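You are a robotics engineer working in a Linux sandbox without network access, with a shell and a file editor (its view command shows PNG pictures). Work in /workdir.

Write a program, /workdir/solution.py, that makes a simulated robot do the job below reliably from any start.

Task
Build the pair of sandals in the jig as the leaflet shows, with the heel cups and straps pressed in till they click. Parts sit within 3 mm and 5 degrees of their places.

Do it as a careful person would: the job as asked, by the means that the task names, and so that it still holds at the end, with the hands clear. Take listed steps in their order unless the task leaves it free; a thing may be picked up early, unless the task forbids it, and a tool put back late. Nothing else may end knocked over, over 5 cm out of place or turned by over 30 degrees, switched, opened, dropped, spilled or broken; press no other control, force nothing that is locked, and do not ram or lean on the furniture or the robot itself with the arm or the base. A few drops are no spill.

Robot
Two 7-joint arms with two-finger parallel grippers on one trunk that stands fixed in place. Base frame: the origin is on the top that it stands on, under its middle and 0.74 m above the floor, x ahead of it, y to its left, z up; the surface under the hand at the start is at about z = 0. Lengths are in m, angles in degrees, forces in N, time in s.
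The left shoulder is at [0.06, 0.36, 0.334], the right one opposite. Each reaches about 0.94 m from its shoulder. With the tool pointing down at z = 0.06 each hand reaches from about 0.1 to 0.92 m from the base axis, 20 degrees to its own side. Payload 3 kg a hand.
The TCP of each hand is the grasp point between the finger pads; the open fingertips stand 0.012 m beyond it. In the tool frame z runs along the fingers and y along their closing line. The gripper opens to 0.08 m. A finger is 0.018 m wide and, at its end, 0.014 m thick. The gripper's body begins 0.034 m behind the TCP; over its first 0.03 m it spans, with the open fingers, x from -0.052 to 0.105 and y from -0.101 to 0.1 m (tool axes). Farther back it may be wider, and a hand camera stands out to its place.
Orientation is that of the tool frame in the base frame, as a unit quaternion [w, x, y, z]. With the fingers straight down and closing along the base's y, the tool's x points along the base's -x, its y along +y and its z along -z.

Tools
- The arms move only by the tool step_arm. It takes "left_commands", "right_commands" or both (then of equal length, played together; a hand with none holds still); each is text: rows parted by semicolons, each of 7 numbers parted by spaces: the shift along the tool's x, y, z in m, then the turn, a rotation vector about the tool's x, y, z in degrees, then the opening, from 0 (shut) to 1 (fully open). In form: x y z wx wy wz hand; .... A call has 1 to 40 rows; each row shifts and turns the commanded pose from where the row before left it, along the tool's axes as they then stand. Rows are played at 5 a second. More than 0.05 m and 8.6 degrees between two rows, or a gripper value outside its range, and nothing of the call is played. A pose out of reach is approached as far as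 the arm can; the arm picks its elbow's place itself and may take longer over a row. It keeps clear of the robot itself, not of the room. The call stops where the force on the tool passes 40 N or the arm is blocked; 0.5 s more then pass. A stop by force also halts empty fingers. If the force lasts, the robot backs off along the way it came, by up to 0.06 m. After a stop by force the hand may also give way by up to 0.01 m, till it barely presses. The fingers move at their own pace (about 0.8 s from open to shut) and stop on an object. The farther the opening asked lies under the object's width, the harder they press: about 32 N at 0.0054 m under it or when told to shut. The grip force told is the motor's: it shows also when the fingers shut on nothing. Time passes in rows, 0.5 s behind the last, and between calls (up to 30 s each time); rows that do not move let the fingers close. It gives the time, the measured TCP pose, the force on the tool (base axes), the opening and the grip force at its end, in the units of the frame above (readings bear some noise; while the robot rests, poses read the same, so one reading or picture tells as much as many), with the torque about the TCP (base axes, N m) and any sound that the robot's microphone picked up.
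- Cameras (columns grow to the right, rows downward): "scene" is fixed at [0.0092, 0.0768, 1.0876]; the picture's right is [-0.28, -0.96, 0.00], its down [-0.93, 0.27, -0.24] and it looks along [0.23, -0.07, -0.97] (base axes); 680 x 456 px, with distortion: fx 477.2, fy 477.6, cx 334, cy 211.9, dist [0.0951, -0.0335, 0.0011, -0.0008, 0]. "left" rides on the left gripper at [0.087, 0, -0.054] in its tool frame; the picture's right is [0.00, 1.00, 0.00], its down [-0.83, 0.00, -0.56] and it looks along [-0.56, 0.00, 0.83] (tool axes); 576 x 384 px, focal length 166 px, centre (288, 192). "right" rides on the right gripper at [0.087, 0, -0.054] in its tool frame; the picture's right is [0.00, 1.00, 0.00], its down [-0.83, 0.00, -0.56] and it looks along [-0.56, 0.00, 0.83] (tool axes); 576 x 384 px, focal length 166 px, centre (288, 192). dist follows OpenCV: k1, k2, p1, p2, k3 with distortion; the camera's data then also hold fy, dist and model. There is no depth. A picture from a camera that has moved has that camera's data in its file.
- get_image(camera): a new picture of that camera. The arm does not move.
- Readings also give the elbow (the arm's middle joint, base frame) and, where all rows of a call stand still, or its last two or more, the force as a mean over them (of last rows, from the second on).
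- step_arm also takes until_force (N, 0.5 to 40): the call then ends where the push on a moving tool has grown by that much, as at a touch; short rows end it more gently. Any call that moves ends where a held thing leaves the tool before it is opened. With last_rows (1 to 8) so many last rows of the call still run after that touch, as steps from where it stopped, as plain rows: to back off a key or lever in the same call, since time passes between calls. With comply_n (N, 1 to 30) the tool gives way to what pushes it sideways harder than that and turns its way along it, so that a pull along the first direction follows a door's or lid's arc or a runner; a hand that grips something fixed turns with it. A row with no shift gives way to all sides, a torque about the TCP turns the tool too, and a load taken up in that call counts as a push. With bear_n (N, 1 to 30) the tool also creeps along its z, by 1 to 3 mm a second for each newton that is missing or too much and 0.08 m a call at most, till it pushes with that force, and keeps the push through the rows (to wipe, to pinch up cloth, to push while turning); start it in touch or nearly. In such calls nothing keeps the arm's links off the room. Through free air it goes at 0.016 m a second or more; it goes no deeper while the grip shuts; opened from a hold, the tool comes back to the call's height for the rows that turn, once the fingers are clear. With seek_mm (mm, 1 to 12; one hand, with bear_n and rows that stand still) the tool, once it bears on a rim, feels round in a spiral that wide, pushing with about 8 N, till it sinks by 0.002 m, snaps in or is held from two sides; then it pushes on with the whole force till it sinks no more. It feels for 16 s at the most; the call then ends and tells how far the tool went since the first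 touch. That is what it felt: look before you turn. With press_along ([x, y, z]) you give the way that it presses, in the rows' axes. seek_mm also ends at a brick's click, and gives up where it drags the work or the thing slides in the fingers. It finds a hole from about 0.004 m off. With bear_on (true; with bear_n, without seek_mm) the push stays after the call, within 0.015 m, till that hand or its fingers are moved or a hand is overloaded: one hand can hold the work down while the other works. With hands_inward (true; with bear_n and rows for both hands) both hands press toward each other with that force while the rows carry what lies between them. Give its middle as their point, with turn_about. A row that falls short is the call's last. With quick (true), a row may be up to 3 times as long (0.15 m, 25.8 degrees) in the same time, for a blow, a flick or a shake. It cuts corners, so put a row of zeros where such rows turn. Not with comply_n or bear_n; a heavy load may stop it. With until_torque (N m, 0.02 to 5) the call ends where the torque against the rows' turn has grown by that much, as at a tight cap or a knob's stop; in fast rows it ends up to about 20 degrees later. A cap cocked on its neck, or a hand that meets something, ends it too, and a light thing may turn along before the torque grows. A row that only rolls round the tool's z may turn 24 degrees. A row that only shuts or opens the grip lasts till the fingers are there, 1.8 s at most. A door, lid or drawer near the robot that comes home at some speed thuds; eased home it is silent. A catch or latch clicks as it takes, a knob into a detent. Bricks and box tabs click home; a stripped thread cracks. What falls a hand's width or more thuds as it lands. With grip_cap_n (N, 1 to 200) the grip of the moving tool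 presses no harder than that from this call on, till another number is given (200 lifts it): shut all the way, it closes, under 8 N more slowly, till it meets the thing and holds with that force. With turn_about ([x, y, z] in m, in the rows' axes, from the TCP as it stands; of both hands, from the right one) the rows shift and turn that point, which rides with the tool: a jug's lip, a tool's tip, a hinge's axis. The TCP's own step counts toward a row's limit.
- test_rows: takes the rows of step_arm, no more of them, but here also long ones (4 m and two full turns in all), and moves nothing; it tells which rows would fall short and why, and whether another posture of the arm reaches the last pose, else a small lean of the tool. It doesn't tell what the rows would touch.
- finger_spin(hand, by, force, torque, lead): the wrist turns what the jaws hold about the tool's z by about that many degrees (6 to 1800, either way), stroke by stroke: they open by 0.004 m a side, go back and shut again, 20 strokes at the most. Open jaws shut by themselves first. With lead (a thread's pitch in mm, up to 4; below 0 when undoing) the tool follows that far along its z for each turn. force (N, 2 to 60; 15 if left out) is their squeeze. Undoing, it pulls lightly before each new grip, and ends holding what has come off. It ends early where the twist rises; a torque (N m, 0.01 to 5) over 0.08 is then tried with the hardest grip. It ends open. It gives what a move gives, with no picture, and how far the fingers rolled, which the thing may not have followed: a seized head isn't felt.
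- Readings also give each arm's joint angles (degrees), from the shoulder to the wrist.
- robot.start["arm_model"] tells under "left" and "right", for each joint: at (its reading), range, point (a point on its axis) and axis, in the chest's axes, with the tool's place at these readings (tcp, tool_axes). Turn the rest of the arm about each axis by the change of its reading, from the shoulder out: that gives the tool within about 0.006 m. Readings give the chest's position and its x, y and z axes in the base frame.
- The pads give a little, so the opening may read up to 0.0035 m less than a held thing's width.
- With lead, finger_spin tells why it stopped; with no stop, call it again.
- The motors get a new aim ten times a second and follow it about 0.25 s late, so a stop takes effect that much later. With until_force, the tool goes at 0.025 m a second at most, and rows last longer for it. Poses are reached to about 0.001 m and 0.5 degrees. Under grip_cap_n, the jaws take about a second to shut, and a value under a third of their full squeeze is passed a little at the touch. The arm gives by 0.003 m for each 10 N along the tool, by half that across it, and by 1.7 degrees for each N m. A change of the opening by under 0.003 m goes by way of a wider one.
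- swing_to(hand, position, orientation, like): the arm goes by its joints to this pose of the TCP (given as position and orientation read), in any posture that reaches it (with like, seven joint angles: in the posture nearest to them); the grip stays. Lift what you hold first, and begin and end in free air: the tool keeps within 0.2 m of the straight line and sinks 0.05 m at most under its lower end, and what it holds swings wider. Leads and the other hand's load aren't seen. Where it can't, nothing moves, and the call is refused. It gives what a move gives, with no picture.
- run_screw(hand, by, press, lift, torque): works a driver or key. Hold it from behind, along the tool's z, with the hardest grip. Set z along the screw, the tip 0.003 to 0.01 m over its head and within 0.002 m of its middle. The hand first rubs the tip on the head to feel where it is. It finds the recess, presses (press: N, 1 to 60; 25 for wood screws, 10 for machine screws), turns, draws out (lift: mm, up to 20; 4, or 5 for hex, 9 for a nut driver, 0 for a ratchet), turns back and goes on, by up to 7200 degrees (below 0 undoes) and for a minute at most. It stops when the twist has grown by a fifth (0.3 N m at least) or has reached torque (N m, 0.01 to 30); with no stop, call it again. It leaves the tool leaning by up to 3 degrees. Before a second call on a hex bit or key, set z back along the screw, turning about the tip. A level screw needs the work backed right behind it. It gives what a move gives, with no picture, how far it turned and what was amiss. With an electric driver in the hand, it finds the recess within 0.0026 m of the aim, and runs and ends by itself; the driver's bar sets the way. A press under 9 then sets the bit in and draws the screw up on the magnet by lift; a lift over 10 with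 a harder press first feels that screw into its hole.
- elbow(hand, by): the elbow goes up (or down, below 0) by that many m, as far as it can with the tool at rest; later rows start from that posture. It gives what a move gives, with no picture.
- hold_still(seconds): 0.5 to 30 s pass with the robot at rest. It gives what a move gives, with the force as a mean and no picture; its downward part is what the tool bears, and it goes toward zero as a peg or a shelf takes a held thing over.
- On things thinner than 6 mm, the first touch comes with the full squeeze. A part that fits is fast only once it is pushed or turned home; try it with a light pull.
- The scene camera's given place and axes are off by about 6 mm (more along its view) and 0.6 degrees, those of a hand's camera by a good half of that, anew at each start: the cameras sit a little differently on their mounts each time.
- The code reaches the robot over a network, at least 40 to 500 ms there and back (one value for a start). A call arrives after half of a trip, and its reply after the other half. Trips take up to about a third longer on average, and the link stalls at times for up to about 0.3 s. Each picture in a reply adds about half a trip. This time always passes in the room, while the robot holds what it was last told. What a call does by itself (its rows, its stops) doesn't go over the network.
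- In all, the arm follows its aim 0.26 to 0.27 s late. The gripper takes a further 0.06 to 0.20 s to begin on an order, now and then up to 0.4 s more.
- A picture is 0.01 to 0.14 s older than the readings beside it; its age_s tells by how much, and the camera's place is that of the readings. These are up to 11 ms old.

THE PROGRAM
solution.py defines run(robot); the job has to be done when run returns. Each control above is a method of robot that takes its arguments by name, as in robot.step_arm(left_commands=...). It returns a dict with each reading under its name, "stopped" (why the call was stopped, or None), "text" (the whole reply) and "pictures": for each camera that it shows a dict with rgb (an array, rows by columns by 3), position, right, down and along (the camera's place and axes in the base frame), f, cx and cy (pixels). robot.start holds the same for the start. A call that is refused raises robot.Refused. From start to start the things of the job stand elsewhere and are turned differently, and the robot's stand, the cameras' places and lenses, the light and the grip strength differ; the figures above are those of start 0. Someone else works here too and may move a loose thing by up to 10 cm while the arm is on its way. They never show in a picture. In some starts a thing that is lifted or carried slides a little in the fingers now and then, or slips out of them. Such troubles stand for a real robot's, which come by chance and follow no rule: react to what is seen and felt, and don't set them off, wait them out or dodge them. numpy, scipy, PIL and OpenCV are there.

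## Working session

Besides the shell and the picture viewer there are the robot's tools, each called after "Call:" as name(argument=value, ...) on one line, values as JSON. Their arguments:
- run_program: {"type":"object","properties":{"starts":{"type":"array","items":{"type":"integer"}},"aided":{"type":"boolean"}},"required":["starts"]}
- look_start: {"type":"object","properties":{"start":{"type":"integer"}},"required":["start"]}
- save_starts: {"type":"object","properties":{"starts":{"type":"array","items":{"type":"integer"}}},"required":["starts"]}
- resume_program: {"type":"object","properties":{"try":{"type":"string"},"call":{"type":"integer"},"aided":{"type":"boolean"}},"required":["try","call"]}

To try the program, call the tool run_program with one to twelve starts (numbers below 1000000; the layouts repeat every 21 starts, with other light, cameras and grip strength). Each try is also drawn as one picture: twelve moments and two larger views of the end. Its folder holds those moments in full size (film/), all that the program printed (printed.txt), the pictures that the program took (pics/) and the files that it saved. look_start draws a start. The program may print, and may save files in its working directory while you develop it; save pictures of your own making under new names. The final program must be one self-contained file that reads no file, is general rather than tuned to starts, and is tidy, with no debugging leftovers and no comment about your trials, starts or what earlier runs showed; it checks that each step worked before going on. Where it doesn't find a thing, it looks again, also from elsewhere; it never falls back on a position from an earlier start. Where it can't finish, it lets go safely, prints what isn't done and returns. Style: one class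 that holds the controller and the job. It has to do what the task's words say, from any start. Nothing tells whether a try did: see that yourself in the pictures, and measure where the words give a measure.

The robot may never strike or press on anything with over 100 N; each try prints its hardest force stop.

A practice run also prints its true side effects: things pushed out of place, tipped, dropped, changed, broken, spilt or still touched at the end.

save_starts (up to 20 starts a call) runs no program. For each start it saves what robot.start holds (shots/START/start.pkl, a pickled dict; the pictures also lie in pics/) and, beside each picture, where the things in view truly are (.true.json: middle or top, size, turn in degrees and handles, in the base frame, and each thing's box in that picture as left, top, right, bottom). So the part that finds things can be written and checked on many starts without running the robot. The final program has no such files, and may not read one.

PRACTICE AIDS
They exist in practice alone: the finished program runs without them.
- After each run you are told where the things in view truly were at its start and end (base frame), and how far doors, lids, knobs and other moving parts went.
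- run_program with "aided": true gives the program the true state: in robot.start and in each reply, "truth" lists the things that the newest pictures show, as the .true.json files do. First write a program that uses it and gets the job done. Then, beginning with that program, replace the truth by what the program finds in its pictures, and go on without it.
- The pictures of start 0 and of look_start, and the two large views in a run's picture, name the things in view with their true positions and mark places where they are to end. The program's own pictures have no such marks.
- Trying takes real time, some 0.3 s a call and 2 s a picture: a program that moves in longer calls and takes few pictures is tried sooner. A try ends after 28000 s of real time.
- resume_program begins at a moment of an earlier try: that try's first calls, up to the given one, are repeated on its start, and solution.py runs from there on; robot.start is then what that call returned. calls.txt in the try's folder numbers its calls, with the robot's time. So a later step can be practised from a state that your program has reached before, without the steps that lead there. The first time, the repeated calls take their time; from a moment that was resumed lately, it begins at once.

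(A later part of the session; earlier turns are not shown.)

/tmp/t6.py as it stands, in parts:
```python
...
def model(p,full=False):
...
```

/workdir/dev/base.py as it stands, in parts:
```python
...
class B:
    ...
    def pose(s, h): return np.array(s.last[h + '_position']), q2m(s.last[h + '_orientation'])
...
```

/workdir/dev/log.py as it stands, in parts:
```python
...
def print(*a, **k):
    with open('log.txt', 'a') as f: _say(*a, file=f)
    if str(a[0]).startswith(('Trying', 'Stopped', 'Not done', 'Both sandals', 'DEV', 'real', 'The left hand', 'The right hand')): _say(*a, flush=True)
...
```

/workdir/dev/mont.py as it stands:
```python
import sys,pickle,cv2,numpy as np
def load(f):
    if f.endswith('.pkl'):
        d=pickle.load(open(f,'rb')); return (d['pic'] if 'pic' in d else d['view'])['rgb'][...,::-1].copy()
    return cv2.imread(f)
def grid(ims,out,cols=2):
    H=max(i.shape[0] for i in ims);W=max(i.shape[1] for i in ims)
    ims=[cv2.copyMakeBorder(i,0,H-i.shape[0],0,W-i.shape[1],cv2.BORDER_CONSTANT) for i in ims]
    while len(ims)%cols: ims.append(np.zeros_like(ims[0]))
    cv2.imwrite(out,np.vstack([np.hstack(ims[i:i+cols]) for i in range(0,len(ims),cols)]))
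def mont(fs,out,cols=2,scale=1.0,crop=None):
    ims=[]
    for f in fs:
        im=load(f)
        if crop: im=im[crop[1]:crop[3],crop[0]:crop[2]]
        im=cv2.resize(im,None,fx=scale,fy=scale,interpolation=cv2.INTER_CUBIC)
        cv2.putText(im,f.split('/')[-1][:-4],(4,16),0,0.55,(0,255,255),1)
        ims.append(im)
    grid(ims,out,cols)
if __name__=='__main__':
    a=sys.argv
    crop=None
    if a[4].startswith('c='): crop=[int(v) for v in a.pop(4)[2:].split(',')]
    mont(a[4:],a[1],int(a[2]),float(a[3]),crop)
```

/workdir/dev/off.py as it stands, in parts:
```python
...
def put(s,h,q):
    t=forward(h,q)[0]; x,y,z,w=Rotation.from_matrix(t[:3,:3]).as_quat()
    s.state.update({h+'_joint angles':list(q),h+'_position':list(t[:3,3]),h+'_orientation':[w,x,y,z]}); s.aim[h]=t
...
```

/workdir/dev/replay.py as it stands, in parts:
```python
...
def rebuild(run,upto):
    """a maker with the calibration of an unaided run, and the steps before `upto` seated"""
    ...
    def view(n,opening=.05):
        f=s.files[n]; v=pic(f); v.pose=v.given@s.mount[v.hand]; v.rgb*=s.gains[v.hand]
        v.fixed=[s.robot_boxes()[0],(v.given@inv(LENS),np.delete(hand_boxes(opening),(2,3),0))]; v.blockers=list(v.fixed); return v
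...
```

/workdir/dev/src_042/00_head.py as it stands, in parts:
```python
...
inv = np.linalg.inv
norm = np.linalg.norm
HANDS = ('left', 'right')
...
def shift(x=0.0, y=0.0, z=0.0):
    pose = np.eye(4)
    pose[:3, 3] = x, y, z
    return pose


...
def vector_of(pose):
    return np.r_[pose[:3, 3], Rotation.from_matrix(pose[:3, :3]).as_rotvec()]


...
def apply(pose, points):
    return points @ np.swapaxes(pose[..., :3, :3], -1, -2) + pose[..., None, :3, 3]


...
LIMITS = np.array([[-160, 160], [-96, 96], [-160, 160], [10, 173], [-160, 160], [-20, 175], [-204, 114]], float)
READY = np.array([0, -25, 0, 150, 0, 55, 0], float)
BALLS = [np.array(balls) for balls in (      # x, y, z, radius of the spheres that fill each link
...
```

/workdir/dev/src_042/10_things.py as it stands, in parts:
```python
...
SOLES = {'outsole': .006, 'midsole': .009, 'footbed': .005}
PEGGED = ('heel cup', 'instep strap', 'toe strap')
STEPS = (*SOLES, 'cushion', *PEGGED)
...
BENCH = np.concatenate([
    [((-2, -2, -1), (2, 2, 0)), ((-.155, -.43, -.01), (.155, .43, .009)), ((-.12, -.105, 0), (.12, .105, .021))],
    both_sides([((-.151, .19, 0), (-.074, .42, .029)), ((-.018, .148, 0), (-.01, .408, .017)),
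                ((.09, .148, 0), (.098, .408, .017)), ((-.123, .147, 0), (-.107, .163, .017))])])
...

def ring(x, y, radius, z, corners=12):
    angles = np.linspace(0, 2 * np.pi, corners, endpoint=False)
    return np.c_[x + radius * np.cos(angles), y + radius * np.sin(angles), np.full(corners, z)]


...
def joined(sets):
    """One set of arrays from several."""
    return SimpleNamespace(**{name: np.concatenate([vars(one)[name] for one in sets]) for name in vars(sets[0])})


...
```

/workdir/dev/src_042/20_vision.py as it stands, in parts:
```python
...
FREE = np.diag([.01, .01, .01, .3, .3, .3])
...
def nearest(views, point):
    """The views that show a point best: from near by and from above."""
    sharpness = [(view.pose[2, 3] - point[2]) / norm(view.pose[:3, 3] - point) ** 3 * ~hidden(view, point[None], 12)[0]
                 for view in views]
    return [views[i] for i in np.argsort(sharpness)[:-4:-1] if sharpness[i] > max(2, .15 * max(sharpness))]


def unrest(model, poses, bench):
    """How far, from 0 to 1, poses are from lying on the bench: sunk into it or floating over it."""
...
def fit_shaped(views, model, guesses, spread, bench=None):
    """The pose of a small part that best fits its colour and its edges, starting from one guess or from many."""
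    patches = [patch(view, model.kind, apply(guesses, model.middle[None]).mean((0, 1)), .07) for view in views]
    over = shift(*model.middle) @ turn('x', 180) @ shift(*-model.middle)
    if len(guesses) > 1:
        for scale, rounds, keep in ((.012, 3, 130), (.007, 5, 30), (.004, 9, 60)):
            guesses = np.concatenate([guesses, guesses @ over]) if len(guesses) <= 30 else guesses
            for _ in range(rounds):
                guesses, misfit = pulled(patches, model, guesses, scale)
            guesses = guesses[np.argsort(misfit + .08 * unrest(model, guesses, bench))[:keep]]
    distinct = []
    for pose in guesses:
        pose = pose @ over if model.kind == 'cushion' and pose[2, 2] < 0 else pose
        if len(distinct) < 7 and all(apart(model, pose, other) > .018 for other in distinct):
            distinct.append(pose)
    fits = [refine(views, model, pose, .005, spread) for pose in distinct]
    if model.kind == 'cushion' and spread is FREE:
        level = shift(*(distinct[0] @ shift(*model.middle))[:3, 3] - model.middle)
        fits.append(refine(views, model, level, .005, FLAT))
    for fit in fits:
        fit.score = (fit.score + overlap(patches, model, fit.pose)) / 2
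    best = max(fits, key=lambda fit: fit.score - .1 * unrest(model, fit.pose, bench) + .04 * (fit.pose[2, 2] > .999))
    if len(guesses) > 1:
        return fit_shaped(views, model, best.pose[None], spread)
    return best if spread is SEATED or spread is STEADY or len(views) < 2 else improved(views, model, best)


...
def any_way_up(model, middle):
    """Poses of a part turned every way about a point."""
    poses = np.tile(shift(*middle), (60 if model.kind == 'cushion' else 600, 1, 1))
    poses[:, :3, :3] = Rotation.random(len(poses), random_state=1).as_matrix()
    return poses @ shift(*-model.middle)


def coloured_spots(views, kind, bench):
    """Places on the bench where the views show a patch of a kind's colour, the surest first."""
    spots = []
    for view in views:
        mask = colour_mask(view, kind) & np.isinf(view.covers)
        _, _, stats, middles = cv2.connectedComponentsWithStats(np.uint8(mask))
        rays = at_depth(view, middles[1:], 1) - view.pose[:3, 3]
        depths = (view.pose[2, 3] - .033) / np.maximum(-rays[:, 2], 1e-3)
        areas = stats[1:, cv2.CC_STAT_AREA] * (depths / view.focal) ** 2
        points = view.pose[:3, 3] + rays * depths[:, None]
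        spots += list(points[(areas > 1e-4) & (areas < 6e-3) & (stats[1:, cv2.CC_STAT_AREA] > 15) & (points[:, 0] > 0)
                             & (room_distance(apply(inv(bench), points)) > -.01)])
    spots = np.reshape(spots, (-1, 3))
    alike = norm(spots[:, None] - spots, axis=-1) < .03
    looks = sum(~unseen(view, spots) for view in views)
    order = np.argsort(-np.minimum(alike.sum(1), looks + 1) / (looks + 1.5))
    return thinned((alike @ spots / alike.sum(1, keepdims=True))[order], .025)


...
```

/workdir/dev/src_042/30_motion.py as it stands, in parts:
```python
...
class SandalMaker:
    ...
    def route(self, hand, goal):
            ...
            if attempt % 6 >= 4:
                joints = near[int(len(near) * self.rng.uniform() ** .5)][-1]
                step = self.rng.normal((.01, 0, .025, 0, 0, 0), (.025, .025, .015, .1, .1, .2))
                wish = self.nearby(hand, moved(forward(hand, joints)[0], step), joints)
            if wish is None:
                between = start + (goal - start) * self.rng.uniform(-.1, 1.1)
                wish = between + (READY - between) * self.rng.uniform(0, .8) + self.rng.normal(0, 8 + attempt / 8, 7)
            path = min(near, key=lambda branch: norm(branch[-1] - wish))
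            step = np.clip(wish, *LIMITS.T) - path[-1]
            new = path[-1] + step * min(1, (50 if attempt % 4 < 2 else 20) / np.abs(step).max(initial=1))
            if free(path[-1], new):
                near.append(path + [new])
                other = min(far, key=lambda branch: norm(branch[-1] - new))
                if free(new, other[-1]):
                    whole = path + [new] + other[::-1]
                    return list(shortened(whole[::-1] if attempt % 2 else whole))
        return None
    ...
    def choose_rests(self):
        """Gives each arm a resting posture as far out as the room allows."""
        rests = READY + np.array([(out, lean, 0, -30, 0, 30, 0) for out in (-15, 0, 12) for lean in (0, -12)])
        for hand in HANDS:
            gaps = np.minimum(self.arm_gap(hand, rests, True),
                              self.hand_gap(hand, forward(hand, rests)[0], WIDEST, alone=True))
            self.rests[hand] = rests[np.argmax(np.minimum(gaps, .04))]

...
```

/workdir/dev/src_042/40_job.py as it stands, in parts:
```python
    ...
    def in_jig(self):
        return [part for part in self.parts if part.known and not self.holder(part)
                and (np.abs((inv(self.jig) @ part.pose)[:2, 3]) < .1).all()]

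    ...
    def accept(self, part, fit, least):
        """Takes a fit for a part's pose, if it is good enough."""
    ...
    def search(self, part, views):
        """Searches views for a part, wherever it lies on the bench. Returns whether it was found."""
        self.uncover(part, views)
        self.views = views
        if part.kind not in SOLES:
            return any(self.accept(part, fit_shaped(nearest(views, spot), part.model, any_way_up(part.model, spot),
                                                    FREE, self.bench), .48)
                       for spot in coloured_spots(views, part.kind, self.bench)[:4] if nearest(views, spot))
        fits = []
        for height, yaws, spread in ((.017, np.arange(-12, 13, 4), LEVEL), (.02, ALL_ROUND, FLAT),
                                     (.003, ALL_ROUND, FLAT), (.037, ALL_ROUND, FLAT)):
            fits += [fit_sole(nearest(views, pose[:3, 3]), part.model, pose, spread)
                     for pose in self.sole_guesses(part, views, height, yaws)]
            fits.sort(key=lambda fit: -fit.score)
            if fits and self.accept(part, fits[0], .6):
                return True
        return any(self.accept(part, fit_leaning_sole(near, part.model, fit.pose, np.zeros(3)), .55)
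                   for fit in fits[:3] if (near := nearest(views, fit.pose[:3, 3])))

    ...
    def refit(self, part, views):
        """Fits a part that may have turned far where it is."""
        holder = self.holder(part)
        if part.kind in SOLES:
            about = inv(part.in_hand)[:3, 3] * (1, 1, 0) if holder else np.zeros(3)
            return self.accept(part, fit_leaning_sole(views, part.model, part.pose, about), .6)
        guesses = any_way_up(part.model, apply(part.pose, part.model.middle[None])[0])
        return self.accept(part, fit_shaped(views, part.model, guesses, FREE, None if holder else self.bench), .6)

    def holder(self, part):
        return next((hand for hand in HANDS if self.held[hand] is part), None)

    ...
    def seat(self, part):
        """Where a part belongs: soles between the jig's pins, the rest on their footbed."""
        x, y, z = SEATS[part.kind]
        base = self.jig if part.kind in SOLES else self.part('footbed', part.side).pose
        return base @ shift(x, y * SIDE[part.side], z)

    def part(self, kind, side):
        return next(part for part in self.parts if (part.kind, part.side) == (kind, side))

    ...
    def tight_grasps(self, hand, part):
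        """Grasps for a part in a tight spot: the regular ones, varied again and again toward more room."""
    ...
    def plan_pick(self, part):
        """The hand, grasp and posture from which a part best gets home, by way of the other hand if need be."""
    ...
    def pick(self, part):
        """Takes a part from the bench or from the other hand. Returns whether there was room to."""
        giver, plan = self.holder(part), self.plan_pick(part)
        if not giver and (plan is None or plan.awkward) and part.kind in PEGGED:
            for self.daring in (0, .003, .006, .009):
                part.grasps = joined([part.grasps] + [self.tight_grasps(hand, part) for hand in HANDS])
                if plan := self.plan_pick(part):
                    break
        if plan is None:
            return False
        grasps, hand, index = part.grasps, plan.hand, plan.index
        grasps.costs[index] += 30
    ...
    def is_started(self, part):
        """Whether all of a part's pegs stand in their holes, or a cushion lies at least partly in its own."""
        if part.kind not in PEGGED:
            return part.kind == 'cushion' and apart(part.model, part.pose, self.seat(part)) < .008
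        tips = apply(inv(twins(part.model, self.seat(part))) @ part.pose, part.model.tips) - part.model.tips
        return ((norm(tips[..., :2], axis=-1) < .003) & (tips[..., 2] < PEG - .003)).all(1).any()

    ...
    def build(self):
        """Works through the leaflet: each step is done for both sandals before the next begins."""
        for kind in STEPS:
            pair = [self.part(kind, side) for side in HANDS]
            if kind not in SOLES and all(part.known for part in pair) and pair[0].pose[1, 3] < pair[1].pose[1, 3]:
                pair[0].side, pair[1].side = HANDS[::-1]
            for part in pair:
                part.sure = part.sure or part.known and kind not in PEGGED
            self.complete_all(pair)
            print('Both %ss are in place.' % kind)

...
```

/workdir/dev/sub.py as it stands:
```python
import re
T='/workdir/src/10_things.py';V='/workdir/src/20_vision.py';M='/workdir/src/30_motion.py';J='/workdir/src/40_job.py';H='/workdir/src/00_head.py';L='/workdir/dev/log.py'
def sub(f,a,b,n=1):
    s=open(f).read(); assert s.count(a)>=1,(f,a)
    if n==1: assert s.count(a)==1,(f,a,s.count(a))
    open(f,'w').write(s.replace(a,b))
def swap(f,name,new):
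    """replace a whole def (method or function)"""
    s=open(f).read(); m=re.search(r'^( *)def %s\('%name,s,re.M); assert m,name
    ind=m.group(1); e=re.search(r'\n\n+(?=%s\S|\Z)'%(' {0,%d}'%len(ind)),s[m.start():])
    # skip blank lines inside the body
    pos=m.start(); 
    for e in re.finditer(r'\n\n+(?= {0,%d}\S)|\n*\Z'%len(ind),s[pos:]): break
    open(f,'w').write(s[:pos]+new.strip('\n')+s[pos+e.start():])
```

```bash
cd /workdir; export OMP_NUM_THREADS=1 OPENBLAS_NUM_THREADS=1; python3 - <<'E'
exec(open('dev/sub.py').read())
sub(V,"""        depths = (view.pose[2, 3] - .033) / np.maximum(-rays[:, 2], 1e-3)
""","""        low, high = ((view.pose[2, 3] - height) / np.maximum(-rays[:, 2], 1e-3) for height in (.033, .053))
        depths = np.where(over_jig(bench, view.pose[:3, 3] + rays * high[:, None]), high, low)
""")
sub(T,'''def ring(x''','''def over_jig(jig, points):
    """Which points lie over the jig's plate."""
    return (np.abs(apply(inv(jig), points)[..., :2]) < BENCH[2, 1, :2]).all(-1)


def ring(x''')
sub(J,"""        return [part for part in self.parts if part.known and not self.holder(part)
                and (np.abs((inv(self.jig) @ part.pose)[:2, 3]) < .1).all()]""",
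"""        return [part for part in self.parts
                if part.known and not self.holder(part) and over_jig(self.jig, part.pose[None, :3, 3])[0]]""")
sub(J,"""            return any(self.accept(part, fit_shaped(nearest(views, spot), part.model, any_way_up(part.model, spot),
                                                    FREE, self.bench), .48)
""","""            return any(self.accept(part, self.fit_loose(part, nearest(views, spot), spot), .48)
""")
sub(J,"""        guesses = any_way_up(part.model, apply(part.pose, part.model.middle[None])[0])
        return self.accept(part, fit_shaped(views, part.model, guesses, FREE, None if holder else self.bench), .6)
""",'''        return self.accept(part, self.fit_loose(part, views, apply(part.pose, part.model.middle[None])[0]), .6)

    def fit_loose(self, part, views, spot):
        """The best fit of a small part that is any way up near a spot, or has dropped into its seat there."""
        on_bench = not self.holder(part) and not over_jig(self.jig, spot[None])[0]
        fit = fit_shaped(views, part.model, any_way_up(part.model, spot), FREE, self.bench if on_bench else None)
        if not self.holder(part) and norm(self.seat(part)[:3, 3] - spot) < .06:
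            seated = fit_shaped(views, part.model, self.seat(part)[None], FREE)
            return seated if seated.score > fit.score - .05 else fit
        return fit
''')
sub(J,"part.sure = part.sure or part.known and kind not in PEGGED","part.sure = part.sure or part.known and kind in SOLES")
sub(V,"""    best = max(fits, key=lambda fit: fit.score - .1 * unrest(model, fit.pose, bench) + .04 * (fit.pose[2, 2] > .999))
""","""    bonus = .07 if model.kind == 'cushion' else .04      # for standing level
    best = max(fits, key=lambda fit: fit.score - .1 * unrest(model, fit.pose, bench) + bonus * (fit.pose[2, 2] > .999))
""")
sub(J,"(plan is None or plan.awkward) and part.kind in PEGGED:","(plan is None or plan.awkward) and part.kind not in SOLES:")
sub(M,"step = np.clip(wish, *LIMITS.T) - path[-1]","step = np.clip(wish, *EASY_LIMITS.T) - path[-1]")
sub(H,"READY = np.array(","EASY_LIMITS = LIMITS + (5, -5)\nREADY = np.array(")
E
cat > /tmp/a.py <<'E'
exec(open('dev/replay.py').read())
s=rebuild('runs/042_start21','toe strap'); p=s.part('toe strap','right'); q=s.part('toe strap','left')
s.search(q,[s.view(n,.05) for n in (628,630,633)])
for ns in ([611,613,615,617,620],[637,639,642],[660,662,664,666,668],[660,662,664,666,668,671,673,675,677,679]):
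    vs=[s.view(n,0 if n<670 else .05) for n in ns]; p.known=False;p.pose=s.seat(p)@shift(z=.02)
    print(' search',s.search(p,vs), s.is_started(p))
s=rebuild('runs/042_start20','cushion'); p=s.part('cushion','left'); q=s.part('cushion','right'); q.pose=s.seat(q); q.known=True
for h in HANDS: put(s,h,READY)
s.choose_rests()
def tight():
    p.grasps=joined([p.model.grasps]); t=time.time(); plan=s.plan_pick(p); print('regular',plan and plan.awkward)
    if plan is None or plan.awkward:
        p.grasps=joined([p.grasps]+[s.tight_grasps(h,p) for h in HANDS]); plan=s.plan_pick(p); print('tight',len(p.grasps.costs),plan and vector_of(p.grasps.tools[plan.index])[:3]*1e3,time.time()-t)
for ns in ([421,423,426,428,430],[433,435,437,439,441],[444,448,454]):
    print(s.search(p,[s.view(n,0) for n in ns]),s.is_started(p))
tight()
for ns in ([272,275],[295,298],[345,347],[350,353]):
    s.search(p,[s.view(n,.04) for n in ns]); tight()
E
timeout 500 python3 /tmp/a.py; P=runs/042_start24/pics; python3 dev/mont.py v/a.jpg 3 1.5 c=160,170,416,350 $P/521_left.png $P/522_right.png $P/528_left.png
```

```text
jig 0.92 [ 0.36 -0.11  0.01 -0.    0.    0.  ] 
fit left toe strap 0.87 moved 570.45 [ 17.77 392.38 -23.15  -0.17  -0.12 -96.87]
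fit right toe strap 0.73 moved 19.76 [0.74 0.48 0.58 0.31 0.59 0.84]
 search True True
fit right toe strap 0.85 moved 19.88 [ 1.02 -0.1   0.62  0.73 -0.32  0.12]
 search True True
fit right toe strap 0.77 moved 19.86 [ 1.43  1.22  0.53  0.44 -0.16  0.49]
 search True True
fit right toe strap 0.81 moved 19.33 [ 1.19  0.74  0.9   0.13 -0.54  0.63]
 search True True
jig 0.92 [ 0.37 -0.06  0.    0.   -0.   -0.  ] 
fit left cushion 0.69 moved 298.86 [-7.02  0.84  0.44  0.09  0.01  0.13]
True True
fit left cushion 0.79 moved 9.97 [-8.15 -7.69  5.4  -0.24  0.03  0.56]
True False
fit left cushion 0.83 moved 0.91 [-8.14 -7.53  4.5  -0.08  0.24 -0.36]
True False
pick plan right 12 76.54 onward 43.94 width 0.02 tool z [-0. -0. -1.] 
regular False
fit left cushion 0.69 moved 123.13 [-35.79 109.6  -21.45   0.11   0.08   0.45]
pick plan right 16 95.92 onward 43.94 width 0.02 tool z [-0.  0. -1.] 
regular True
pick plan right 16 95.92 onward 43.94 width 0.02 tool z [-0.  0. -1.] 
tight 108 [ 0.  0. 17.] 9.934714078903198
fit left cushion 0.85 moved 6.51 [-35.14 109.86 -22.35  -0.3   20.46  26.02]
regular None
pick plan left 39 189.82 onward 60.66 width 0.02 tool z [-0.38 -0.19 -0.9 ] 
tight 95 [-7.95 -4.34 14.86] 8.417733192443848
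fit left cushion 0.77 moved 10.11 [-33.15 116.86 -26.48   0.15   0.06  -0.04]
regular None
pick plan right 69 160.61 onward 51.86 width 0.02 tool z [-0.  0. -1.] 
tight 102 [ 0.62  3.04 14.72] 9.449830293655396
fit left cushion 0.86 moved 0.29 [-33.37 116.69 -26.42   0.13   0.01  -1.49]
regular None
pick plan right 71 159.69 onward 51.81 width 0.02 tool z [ 0.    0.02 -1.  ] 
tight 96 [ 0.52  2.39 14.85] 9.392094612121582
```

View /workdir/v/a.jpg

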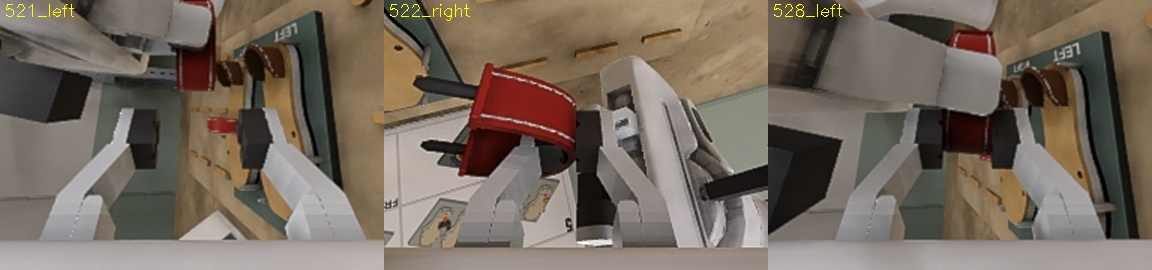

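```bash
cd /workdir; ls; cat src/40_job.py
```

```text
dev
pics
runs
shots
solution.py
src
start0
v

    # ------------------------------------------------------------ finding things

    def find_jig(self):
        """Finds the jig roughly, drawing the hands up and back till their cameras or the fixed one show it."""
        for least in (.65, .6, .55, .5):
            for hand in HANDS:
                back = np.clip(self.aim[hand][0, 3] - .4, .02, .1)
                self.glide(hand, shift(-back, 0, .04) @ self.aim[hand], .04, until_force=15)
            for cameras in (HANDS, ['scene']):
                if self.spot_jig([self.picture(camera) for camera in cameras], shift(.4), (.3, .4), least):
                    self.bench = self.jig
                    return
        raise RuntimeError('the jig is not to be seen')

    def spot_jig(self, views, around, extent, least=.5):
        """Searches views for the jig round some place. Returns whether it was found."""
        guesses = search_flat(views, self.jig_model, around, extent, np.arange(-30, 31, 3))
        fit = max((refine(views, self.jig_model, pose, .007, LEVEL) for pose in guesses), key=lambda fit: fit.score)
        self.note('jig', fit.score, vector_of(fit.pose))
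        if fit.score > least:
            self.move_jig(fit.pose)
        return fit.score > least

    def move_jig(self, pose):
        """Notes where the jig, which stands loose, now is, and with it what lies in it."""
        for part in self.in_jig():
            part.pose = pose @ inv(self.jig) @ part.pose
        self.jig = pose

    def in_jig(self):
        return [part for part in self.parts
                if part.known and not self.holder(part) and over_jig(self.jig, part.pose[None, :3, 3])[0]]

    def check_jig(self, views):
        """Measures the jig anew in some views. Returns whether it is there."""
        self.uncover(None, views)
        x, y, _, _, _, yaw = vector_of(inv(self.bench) @ self.jig)
        fit = refine(views, self.jig_model, self.bench @ nudge([x, y, 0, 0, 0, yaw]), .005, SLIDING)
        self.note('jig check', fit.score, vector_of(inv(self.jig) @ fit.pose) * 1e3)
        if fit.score > .4:
            self.move_jig(fit.pose)
        return fit.score > .4

    def locate_jig(self, hand):
        """Looks for the jig from above with one hand."""
        self.park(OTHER[hand])
        views = []
        for _ in range(4):
            views = views[-1:] + [self.look(hand, apply(self.jig, self.jig_model.cloud[::8]), .22, views, flattest=60)]
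            if len(views) > 1 and (self.check_jig(views) or self.spot_jig(views, self.jig, (.12, .12))):
                return
        raise RuntimeError('the jig is not to be found')

    def calibrate(self):
        """Looks at the jig from all round with each hand, to learn its place and how the cameras sit and see.

        Returns the pictures of the rest of the bench that are taken on the way.
        """
        near, far = [], []
        for hand in HANDS:
            self.park(hand)
        for hand in HANDS:
            self.park(OTHER[hand])
            for taken in range(5):
                near.append(self.look(hand, apply(self.jig, self.jig_model.cloud[::8] * (.8, .8, 1)), .2,
                                      near[len(near) - taken:][-3:], flattest=50 if taken else 70))
                if len(near) == 1 and self.spot_jig(near, self.jig, (.12, .12)):
                    self.bench = self.jig
            far += self.scan(hand)
        jig, mounts, scores = fit_mounts(near + far, self.jig_model, self.jig, self.mount)
        self.note('calibrated', np.array(scores), vector_of(jig), *(vector_of(mounts[hand]) for hand in HANDS))
        if min(np.median(np.reshape(scores[:len(near)], (2, -1)), 1)) < .6:
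            raise RuntimeError('the jig could not be measured')
        self.bench, self.jig, self.mount = jig, jig, mounts
        for hand in HANDS:
            self.gains[hand] = white_balance([view for view in near if view.hand == hand], self.jig_model, jig)
        for view in far:
            view.rgb *= self.gains[view.hand]
        return far

    def scan(self, hand):
        """Pictures of a hand's half of the bench."""
        area = np.array([(a, b, .03) for a in (-.05, .05) for b in (-.07, .07)])
        return [self.look(hand, apply(self.bench @ shift(x, y * SIDE[hand]), area), .24, flattest=62)
                for x, y in ((-.19, .08), (-.16, .33), (-.12, .5), (.05, .45), (.04, .22))]

    def survey(self, part):
        """Looks over the whole bench for a part."""
        views = []
        for hand in HANDS if part.pose[1, 3] > 0 else HANDS[::-1]:
            self.park(OTHER[hand])
            views += self.scan(hand)
            if self.search(part, views):
                return
        self.look_closer(part, views)

    def look_closer(self, part, views):
        """Searches for a part from near by wherever some views show something like it."""
        self.uncover(part, views)
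        if part.kind in SOLES:
            spots = [pose[:3, 3] for pose in self.sole_guesses(part, views, .017, ALL_ROUND)]
        else:
            spots = coloured_spots(views, part.kind, self.bench)
        for spot in spots[:3]:
            hand, close = HANDS[int(spot[1] < 0)], []
            with suppress(RuntimeError):
                self.park(OTHER[hand])
                for _ in range(3):
                    close.append(self.look(hand, spot + ring(0, 0, .03, 0), .155, close, flattest=45))
            if close and self.search(part, close):
                return

    def sole_guesses(self, part, views, height, yaws):
        """Where a sole may lie level at some height."""
        return [pose for pose in search_flat(views, part.model, self.bench @ shift(z=height), (.25, .56), yaws)
                if nearest(views, pose[:3, 3]) and not self.is_taken(part, pose)]

    def uncover(self, part, views):
        """Notes in the views where other things hide a part."""
        for view in views:
            view.covers = covers(view, [other for other in self.parts if other.known and other is not part])
            view.blockers = view.fixed + self.bench_boxes(part)

    def is_taken(self, part, pose):
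        """Whether the other part of the same kind is known to be at this place."""
        other, middle = self.part(part.kind, OTHER[part.side]), shift(*part.model.middle)
        return other.known and gap(other.pose @ middle, pose @ middle)[0] < (.04 if part.kind in SOLES else .016)

    def accept(self, part, fit, least):
        """Takes a fit for a part's pose, if it is good enough."""
        self.note('fit', part.side, part.kind, fit.score, 'moved',
                  apart(part.model, fit.pose, part.pose) * 1e3, part=part, fit=fit)
        if fit.score < least or self.is_taken(part, fit.pose):
            return False
        part.pose = min(twins(part.model, fit.pose), key=lambda pose: gap(pose, part.pose)[1])
        part.known = True
        if self.holder(part):
            part.in_hand = inv(self.tool(self.holder(part))) @ part.pose
        return True

    def follow(self, part, views, spread=None, least=.52):
        """Fits a part to views, starting where it is thought to be. Returns whether it is there."""
        self.uncover(part, views)
        self.views = views
        if spread is None and self.holder(part):
            spread = spread_about(self.tool(self.holder(part)), HELD, part.pose)
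        elif spread is None:
            spread = FLAT if part.kind in SOLES else FREE
        if part.kind in SOLES:
            return self.accept(part, fit_sole(views, part.model, part.pose, spread), least)
        return self.accept(part, fit_shaped(views, part.model, part.pose[None], spread), least)

    def search(self, part, views):
        """Searches views for a part, wherever it lies on the bench. Returns whether it was found."""
        self.uncover(part, views)
        self.views = views
        if part.kind not in SOLES:
            return any(self.accept(part, self.fit_loose(part, nearest(views, spot), spot), .48)
                       for spot in coloured_spots(views, part.kind, self.bench)[:4] if nearest(views, spot))
        fits = []
        for height, yaws, spread in ((.017, np.arange(-12, 13, 4), LEVEL), (.02, ALL_ROUND, FLAT),
                                     (.003, ALL_ROUND, FLAT), (.037, ALL_ROUND, FLAT)):
            fits += [fit_sole(nearest(views, pose[:3, 3]), part.model, pose, spread)
                     for pose in self.sole_guesses(part, views, height, yaws)]
            fits.sort(key=lambda fit: -fit.score)
            if fits and self.accept(part, fits[0], .6):
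                return True
        return any(self.accept(part, fit_leaning_sole(near, part.model, fit.pose, np.zeros(3)), .55)
                   for fit in fits[:3] if (near := nearest(views, fit.pose[:3, 3])))

    def locate(self, part):
        """Measures a part from near by, and looks for it farther off where it has gone."""
        for _ in range(2):
            if not part.known:
                self.survey(part)
            if not part.known:
                break
            holder = self.holder(part)
            hand = OTHER[holder] if holder else HANDS[int(part.pose[1, 3] < 0)]
            views = [self.picture(holder)] if holder else []
            if not holder:
                self.park(OTHER[hand])
            for _ in range(4):
                points = apply(part.pose, part.model.cloud[::6])
                views = views[-2:] + [self.look(hand, points, .155, views, flattest=20 if holder else 40)]
                if len(views) > 1:
                    if self.follow(part, views) or self.refit(part, views):
                        return
                    if not holder and self.search(part, views[-2:]):
                        views = views[-1:]
            if holder:
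                self.set_down(holder)
                raise RuntimeError('the %s could not be made out in the fingers' % part.kind)
            part.known = False
        raise RuntimeError('the %s is not to be found' % part.kind)

    def refit(self, part, views):
        """Fits a part that may have turned far where it is."""
        holder = self.holder(part)
        if part.kind in SOLES:
            about = inv(part.in_hand)[:3, 3] * (1, 1, 0) if holder else np.zeros(3)
            return self.accept(part, fit_leaning_sole(views, part.model, part.pose, about), .6)
        return self.accept(part, self.fit_loose(part, views, apply(part.pose, part.model.middle[None])[0]), .6)

    def fit_loose(self, part, views, spot):
        """The best fit of a small part that is any way up near a spot, or has dropped into its seat there."""
        on_bench = not self.holder(part) and not over_jig(self.jig, spot[None])[0]
        fit = fit_shaped(views, part.model, any_way_up(part.model, spot), FREE, self.bench if on_bench else None)
        if not self.holder(part) and norm(self.seat(part)[:3, 3] - spot) < .06:
            seated = fit_shaped(views, part.model, self.seat(part)[None], FREE)
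            return seated if seated.score > fit.score - .05 else fit
        return fit

    def holder(self, part):
        return next((hand for hand in HANDS if self.held[hand] is part), None)

    # ------------------------------------------------------------ choosing grips

    def seat(self, part):
        """Where a part belongs: soles between the jig's pins, the rest on their footbed."""
        x, y, z = SEATS[part.kind]
        base = self.jig if part.kind in SOLES else self.part('footbed', part.side).pose
        return base @ shift(x, y * SIDE[part.side], z)

    def part(self, kind, side):
        return next(part for part in self.parts if (part.kind, part.side) == (kind, side))

    def way_gap(self, hand, tools, openings, part, alone):
        """The open hand's least clearance on its way in to each tool pose, or out of it."""
        gaps = np.where(tools[:, 2, 2] < .5, np.inf, -1)
        for back in (0, .012, BACK):
            left = gaps > 0
            if left.any():
                gaps[left] = np.minimum(gaps[left], self.hand_gap(
                    hand, tools[left] @ shift(z=-back), openings[left], part, alone=alone))
        return gaps

    def placings(self, hand, part, grips, widths):
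        """For each grip (tool pose in the part's frame), the best way to bring the part home with it."""
        best = SimpleNamespace(costs=np.full(len(grips), np.inf), twins=np.zeros((len(grips), 4, 4)),
                               early=np.zeros(len(grips)), joints=np.zeros((len(grips), 7)))
        for twin in twins(part.model, np.eye(4)):
            tools, untried = self.seat(part) @ twin @ grips, np.arange(len(grips))
            for early in (0, .003, .006, .011) if part.kind in PEGGED else (0, .003, .006):
                gaps = self.way_gap(hand, shift(z=early) @ tools[untried], widths[untried] + LOOSE, part, True)
                clear, gaps, untried = untried[gaps > .001], gaps[gaps > .001], untried[gaps <= .001]
                joints, costs = self.postures(hand, shift(z=ENTRY[part.kind] + HOVER) @ tools[clear], READY, True)
                costs += 4000 * early + 6000 * np.maximum(.004 - gaps, 0) + 40 * (1 + tools[clear, 2, 2])
                costs += 250 * np.maximum(SIDE[hand] * tools[clear, 1, 2] - .2, 0)      # in the watching hand's way
                better = costs < best.costs[clear]
                for values, new in zip(vars(best).values(), (costs[better], twin, early, joints[better])):
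                    values[clear[better]] = new
        return best

    def next_grips(self, part, grip, opening, costs, margin):
        """The other hand's grips that keep clear of a grip and its way out, the cheapest first."""
        grasps, order = part.grasps, np.argsort(costs)[:np.isfinite(costs).sum()]
        between = inv(grip) @ grasps.tools[order]
        left = np.flatnonzero(norm(between[:, :3, 2] - (0, 0, 1), axis=1) > .7)
        for first, second in ((0, 0), (0, .015), (.015, 0), (0, BACK), (BACK, 0)):
            poses, openings = shift(z=first) @ between[left] @ shift(z=-second), grasps.openings[order[left]]
            gaps = np.minimum(hand_distance(apply(poses, hand_points(openings)), opening).min(1),
                              hand_distance(apply(inv(poses), hand_points(opening)), openings).min(1))
            left = left[gaps > margin]
        return order[left]

    def tight_grasps(self, hand, part):
        """Grasps for a part in a tight spot: the regular ones, varied again and again toward more room."""
        index = np.flatnonzero((part.pose @ part.model.grasps.tools)[:, 2, 2] < -.2)
        strays = np.zeros((len(index), 6))
        for spread in .5 * .85 ** np.arange(20):
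            grasps, room = varied(part.model, index, strays)
            tools = part.pose @ grasps.tools
            room = np.minimum(room, self.hand_gap(hand, tools, grasps.openings, part, alone=True))
            best = np.argsort(-room)[:250]
            reached, joints = inverse(hand, tools[best], spare=5)
< truncated lines 287-441 >
...t.pose] * (count // 3)
            poses = np.array([turn('z', self.rng.uniform(0, 360)) @ way_up for way_up in ways_up])
            spots = apply(self.bench, np.c_[np.full(count, .04), self.rng.uniform(.2, .34, count) * SIDE[hand],
                                            np.full(count, BENCH[1, 1, 2])])
            poses[:, :3, 3] += spots - apply(poses, part.model.middle[None])[:, 0]
            poses[:, 2, 3] += spots[:, 2] - apply(poses, part.model.cloud)[..., 2].min(1)
            others = np.array([other.pose[:3, 3] for other in self.parts if other is not part])
            costs = 3000 * np.maximum(.1 - cKDTree(others).query(spots)[0], 0) + np.tile((0, 50, 200), count // 3)
        tools = poses @ inv(part.in_hand)
        sunk = np.maximum(.002 - self.hand_gap(hand, tools, part.width + LOOSE, part), 0) * (part.kind not in SOLES)
        joints, awkward = self.postures(hand, shift(z=.05) @ tools)
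        costs = costs + awkward + 20000 * sunk
        if not any(self.travel(hand, joints[i], False) for i in np.argsort(costs)[:3] if costs[i] < np.inf):
            raise RuntimeError('there is no room to put the %s down' % part.kind)
        self.glide(hand, shift(z=-.052) @ self.aim[hand], .003, until_force=3)
        self.release(hand)
        part.sure = False

    # ------------------------------------------------------------ building

    def measure(self, hand, part):
        """Measures a held part and what it is to go on in the same two pictures."""
        views = [self.picture(camera) for camera in HANDS]
        if not (self.follow(part, views) or self.refit(part, views)):
            self.locate(part)
            raise RuntimeError('the %s has moved in the fingers' % part.kind)
        footbed = self.part('footbed', part.side)
        if not (self.check_jig(views) if part.kind in SOLES else self.follow(footbed, views, SEATED, .5)):
            self.locate_jig(OTHER[hand])
            raise RuntimeError('the place for the %s is not where it was' % part.kind)

    def height(self, part):
        return (inv(self.seat(part)) @ part.pose)[2, 3]

    def place(self, hand, part, plan):
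        """Lines a held part up over its seat, with the other hand watching, and lowers it in."""
        watcher, entry, twin, early = OTHER[hand], ENTRY[part.kind], plan.twins[0], plan.early[0]

        def tool_at(height):
            return self.seat(part) @ shift(z=height) @ twin @ inv(part.in_hand)

        self.park(watcher)
        self.travel(hand, plan.joints[0])
        seen = [SimpleNamespace(pose=self.tool(hand) @ LENS)]
        watched = np.vstack([apply(self.seat(part) @ shift(z=up), part.model.cloud[::4])
                             for up in (.02, entry + HOVER)])
        for _ in range(3):
            seen.append(self.look(watcher, watched, .16, seen, 55, 20, .035))
            for _ in range(3):
                self.measure(hand, part)
                if self.way_gap(hand, tool_at(early)[None], np.array([part.width + LOOSE]), part, True)[0] < -.001:
                    raise RuntimeError('the %s has turned in the fingers' % part.kind)
                if apart(part.model, part.pose, self.seat(part) @ shift(z=entry + .003)) < .0009:
                    break
                self.align(hand, tool_at(entry + .003))
            if (self.thread if part.kind in PEGGED else self.lower)(hand, part, early):
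                break
            self.glide(hand, shift(z=entry + .01 - self.height(part)) @ self.aim[hand], .004, until_force=20)
        else:
            self.set_down(hand)
            raise RuntimeError('the %s does not go in' % part.kind)
        part.pressed = part.pressed or self.clicks() > part.clicks_before
        if part.kind in PEGGED and not early and not part.pressed:
            self.push(hand, part, (0, 0, -self.height(part) - .004), 15)
        self.release(hand)
        self.inspect(part, self.seat(part) @ twin)

    def sink(self, hand, part, height, force):
        """Lowers a held part till it meets something. Returns how high over its seat it then is."""
        stopped = self.glide(hand, shift(z=height - self.height(part)) @ self.aim[hand], .001, until_force=force)
        self.note('lowered', stopped, self.height(part) * 1e3, (inv(self.seat(part)) @ part.pose)[:2, 3] * 1e3, self.state[hand + '_force'], self.heard)
        return self.height(part) if stopped else height

    def lower(self, hand, part, early):
        """Lowers a sole or a cushion into its seat, gently at first. Returns whether it can be let go."""
        forces = (4, 8, 12) if part.kind in SOLES else (4,)
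        return any(self.sink(hand, part, 0, force) < max(early + .005, .0075) for force in forces)

    def thread(self, hand, part, early):
        """Lowers a part's pegs through the soles, feeling for the holes in each. Returns whether they went in."""
        x, y, _ = SEATS[part.kind]
        probes = {kind: [np.zeros(3), *ring(0, 0, .0014, 0, 6)[[0, 3, 1, 4, 2, 5]]] for kind in SOLES}
        force = 4
        while (height := self.sink(hand, part, early, force)) > early + .0025 and self.clicks() == part.clicks_before:
            kind = 'footbed' if height > PEG - .0025 else 'midsole' if height > PEG - .0095 else 'outsole'
            if not probes[kind]:
                return height < PEG - .0065
            holes = self.part(kind, part.side).pose @ shift(x, y * SIDE[part.side])
            aside = (holes[:3, 3] + probes[kind].pop(0) - part.pose[:3, 3]) * (1, 1, 0)
            self.glide(hand, shift(z=.002) @ self.aim[hand])
            self.glide(hand, shift(*np.clip(aside, -.003, .003)) @ self.aim[hand], .001, until_force=6)
            force = 7
        return True

    def inspect(self, part, seat):
        """Checks with both cameras that a part that was let go of lies in its seat, or finds how else it lies."""
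        views, left_at = [self.picture(camera) for camera in HANDS], part.pose
        part.pose = seat
        part.sure = self.follow(part, views, SEATED, .55 if part.pressed else .65)
        if not part.sure:
            part.pose = left_at
            part.sure = self.follow(part, views, FREE, .65)

    def push(self, hand, part, way, force):
        """Pushes a part home and listens for its click."""
        stopped = self.glide(hand, shift(*way) @ self.aim[hand], .001, until_force=force)
        part.pressed = part.pressed or self.clicks() > part.clicks_before
        self.note('pushed', stopped, self.height(part) * 1e3, self.state[hand + '_force'], self.heard)

    def clicks(self):
        return self.heard.count('snap') + self.heard.count('click')

    def press(self, part):
        """Presses a part that stands in its holes home, with shut fingers."""
        seat = self.seat(part)
        tools = np.array([seat @ shift(*part.model.top) @ turn('z', yaw) @ DOWN @ shift(z=-TIP)
                          for yaw in range(0, 360, 20)])
        options = []
        for hand in HANDS:
            clear = tools[self.way_gap(hand, tools, np.zeros(len(tools)), part, True) > .002]
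            joints, costs = self.postures(hand, shift(z=self.height(part) + .012) @ clear, self.joints(hand), True)
            options += [(cost, hand, posture) for cost, posture in zip(costs, joints) if cost < np.inf]
        if not options:
            raise RuntimeError('there is no room to press the %s' % part.kind)
        _, hand, posture = min(options, key=lambda option: option[0])
        self.set_fingers(hand, 0)
        if self.clearance(hand, posture[None])[0] < .005 or gap(self.tool(hand), forward(hand, posture)[0])[0] > .05:
            self.park(OTHER[hand])
        self.travel(hand, posture)
        part.sure, part.presses = False, part.presses + 1

        def standing():
            return (inv(seat) @ self.tool(hand) @ shift(z=TIP))[2, 3] - part.model.top[2]

        self.glide(hand, shift(z=-standing() - .001) @ self.aim[hand], .002, until_force=3)
        self.note('touched', standing() * 1e3)
        if part.kind in PEGGED:
            self.push(hand, part, (0, 0, -standing() - .004), 15)
            if not part.pressed and standing() < .002:
                self.push(hand, part, (0, 0, -.006), 14)
                part.pressed = part.pressed or standing() < .0005 + .0005 * part.presses
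        elif standing() > .0015:
            inward = unit((seat[:3, 3] - part.pose[:3, 3] + .015 * part.pose[:3, 2]) * (1, 1, 0))
            self.push(hand, part, .004 * inward - (0, 0, .003), 7)
        else:
            part.pressed = True
        self.note('standing', standing() * 1e3)
        self.glide(hand, shift(z=.04) @ self.aim[hand], .01)
        self.set_fingers(hand, .05)
        self.inspect(part, seat)

    def is_home(self, part):
        if not part.sure or self.holder(part):
            return False
        miss = apart(part.model, part.pose, self.seat(part))
        return miss < .004 if part.kind in SOLES else miss < .003 and part.pressed

    def is_started(self, part):
        """Whether all of a part's pegs stand in their holes, or a cushion lies at least partly in its own."""
        if part.kind not in PEGGED:
            return part.kind == 'cushion' and apart(part.model, part.pose, self.seat(part)) < .008
        tips = apply(inv(twins(part.model, self.seat(part))) @ part.pose, part.model.tips) - part.model.tips
        return ((norm(tips[..., :2], axis=-1) < .003) & (tips[..., 2] < PEG - .003)).all(1).any()

    def complete(self, part):
        """Does whatever a part needs next until it is seen to be home, or gives up for now."""
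        part.clicks_before, self.daring, stuck = self.clicks(), 0, 0
        self.refused = {hand: postures[:1] for hand, postures in self.refused.items()}
        for _ in range(16):
            try:
                for hand, other in self.held.items():
                    if other and (other is not part or stuck > 2):
                        stuck = 0
                        self.set_down(hand)
                holder = self.holder(part)
                plan = holder and self.placings(holder, part, inv(part.in_hand)[None], np.array([part.width]))
                if holder and plan.costs[0] < np.inf:
                    self.place(holder, part, plan)
                elif holder:
                    self.offer(holder, part)
                    self.locate(part)
                    self.pick(part)
                elif not part.sure or not part.known:
                    self.locate(part)
                    part.sure = True
                elif self.is_home(part):
                    return
                elif self.is_started(part) and (part.presses < 3 or part.kind in PEGGED and self.height(part) < .0035):
                    self.press(part)
                elif not self.pick(part):
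                    self.make_room(part)
            except self.troubles as trouble:
                stuck = stuck + 1 if self.holder(part) else 0
                self.recover(trouble)

    def complete_all(self, parts):
        """Takes turns at some parts till all of them are home."""
        for part in parts * 4:
            if not self.is_home(part):
                self.complete(part)
        for part in parts:
            if not self.is_home(part):
                raise RuntimeError('the %s %s would not go home' % (part.side, part.kind))

    def retry(self, action):
        """Does something that may go wrong, up to four times."""
        for _ in range(3):
            try:
                return action()
            except self.troubles as trouble:
                self.recover(trouble)
        return action()

    def recover(self, trouble):
        print('Trying again: %s.' % trouble)
        with suppress(*self.troubles):
            self.back_off()

    def back_off(self):
        """Draws the hands out of tight places."""
        for hand in sorted(HANDS, key=lambda hand: self.held[hand] is not None):
            if self.clearance(hand, self.joints(hand)[None])[0] < .01:
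                self.aim[hand] = self.tool(hand)
                if self.held[hand]:
                    self.glide(hand, shift(z=.03) @ self.aim[hand], .005, until_force=15)
                else:
                    self.release(hand)

    def prepare(self):
        """Finds the jig and as many of the parts as show at a first look."""
        self.find_jig()
        self.choose_rests()
        views = self.retry(self.calibrate)
        for seek in (self.search, self.look_closer):
            for part in sorted(self.parts, key=lambda part: part.kind == 'heel cup'):
                if not part.known:
                    with suppress(*self.troubles):
                        seek(part, views)

    def build(self):
        """Works through the leaflet: each step is done for both sandals before the next begins."""
        for kind in STEPS:
            pair = [self.part(kind, side) for side in HANDS]
            if kind not in SOLES and all(part.known for part in pair) and pair[0].pose[1, 3] < pair[1].pose[1, 3]:
                pair[0].side, pair[1].side = HANDS[::-1]
            for part in pair:
                part.sure = part.sure or part.known and kind in SOLES
            self.complete_all(pair)
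            print('Both %ss are in place.' % kind)

    def check_pair(self):
        """Looks both sandals over once more, and sets right what has moved."""
        for side in HANDS:
            footbed, views = self.part('footbed', side), []
            self.park(OTHER[side])
            for _ in range(3):
                views.append(self.look(side, apply(footbed.pose, footbed.model.cloud[::6]), .17, views, flattest=50))
            self.follow(footbed, views, SEATED, .5)
            fitted = [self.part(kind, side) for kind in STEPS if kind not in SOLES]
            for part in fitted:
                part.sure = self.follow(part, views, STEADY, .45)
                part.pressed = part.pressed and self.height(part) < .001
            self.complete_all(fitted)

    def clear_hands(self):
        """Puts down what is still held, and takes both arms away from the work."""
        for hand in HANDS:
            try:
                if self.held[hand]:
                    self.retry(lambda: self.held[hand] and self.set_down(hand))
                self.retry(lambda: self.park(hand))
            except self.troubles as trouble:
                print('The %s hand is not clear: %s.' % (hand, trouble))

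    def run(self):
        try:
            self.prepare()
            self.build()
            self.retry(self.check_pair)
            print('Both sandals are built.')
        except self.troubles as trouble:
            undone = ['%s %s' % (part.side, part.kind) for part in self.parts if not self.is_home(part)]
            print('Stopped: %s.' % trouble)
            print('Not done: %s.' % (', '.join(undone) or 'the last check'))
        if self.jig is not None:
            self.clear_hands()


def run(robot):
    SandalMaker(robot).run()
```

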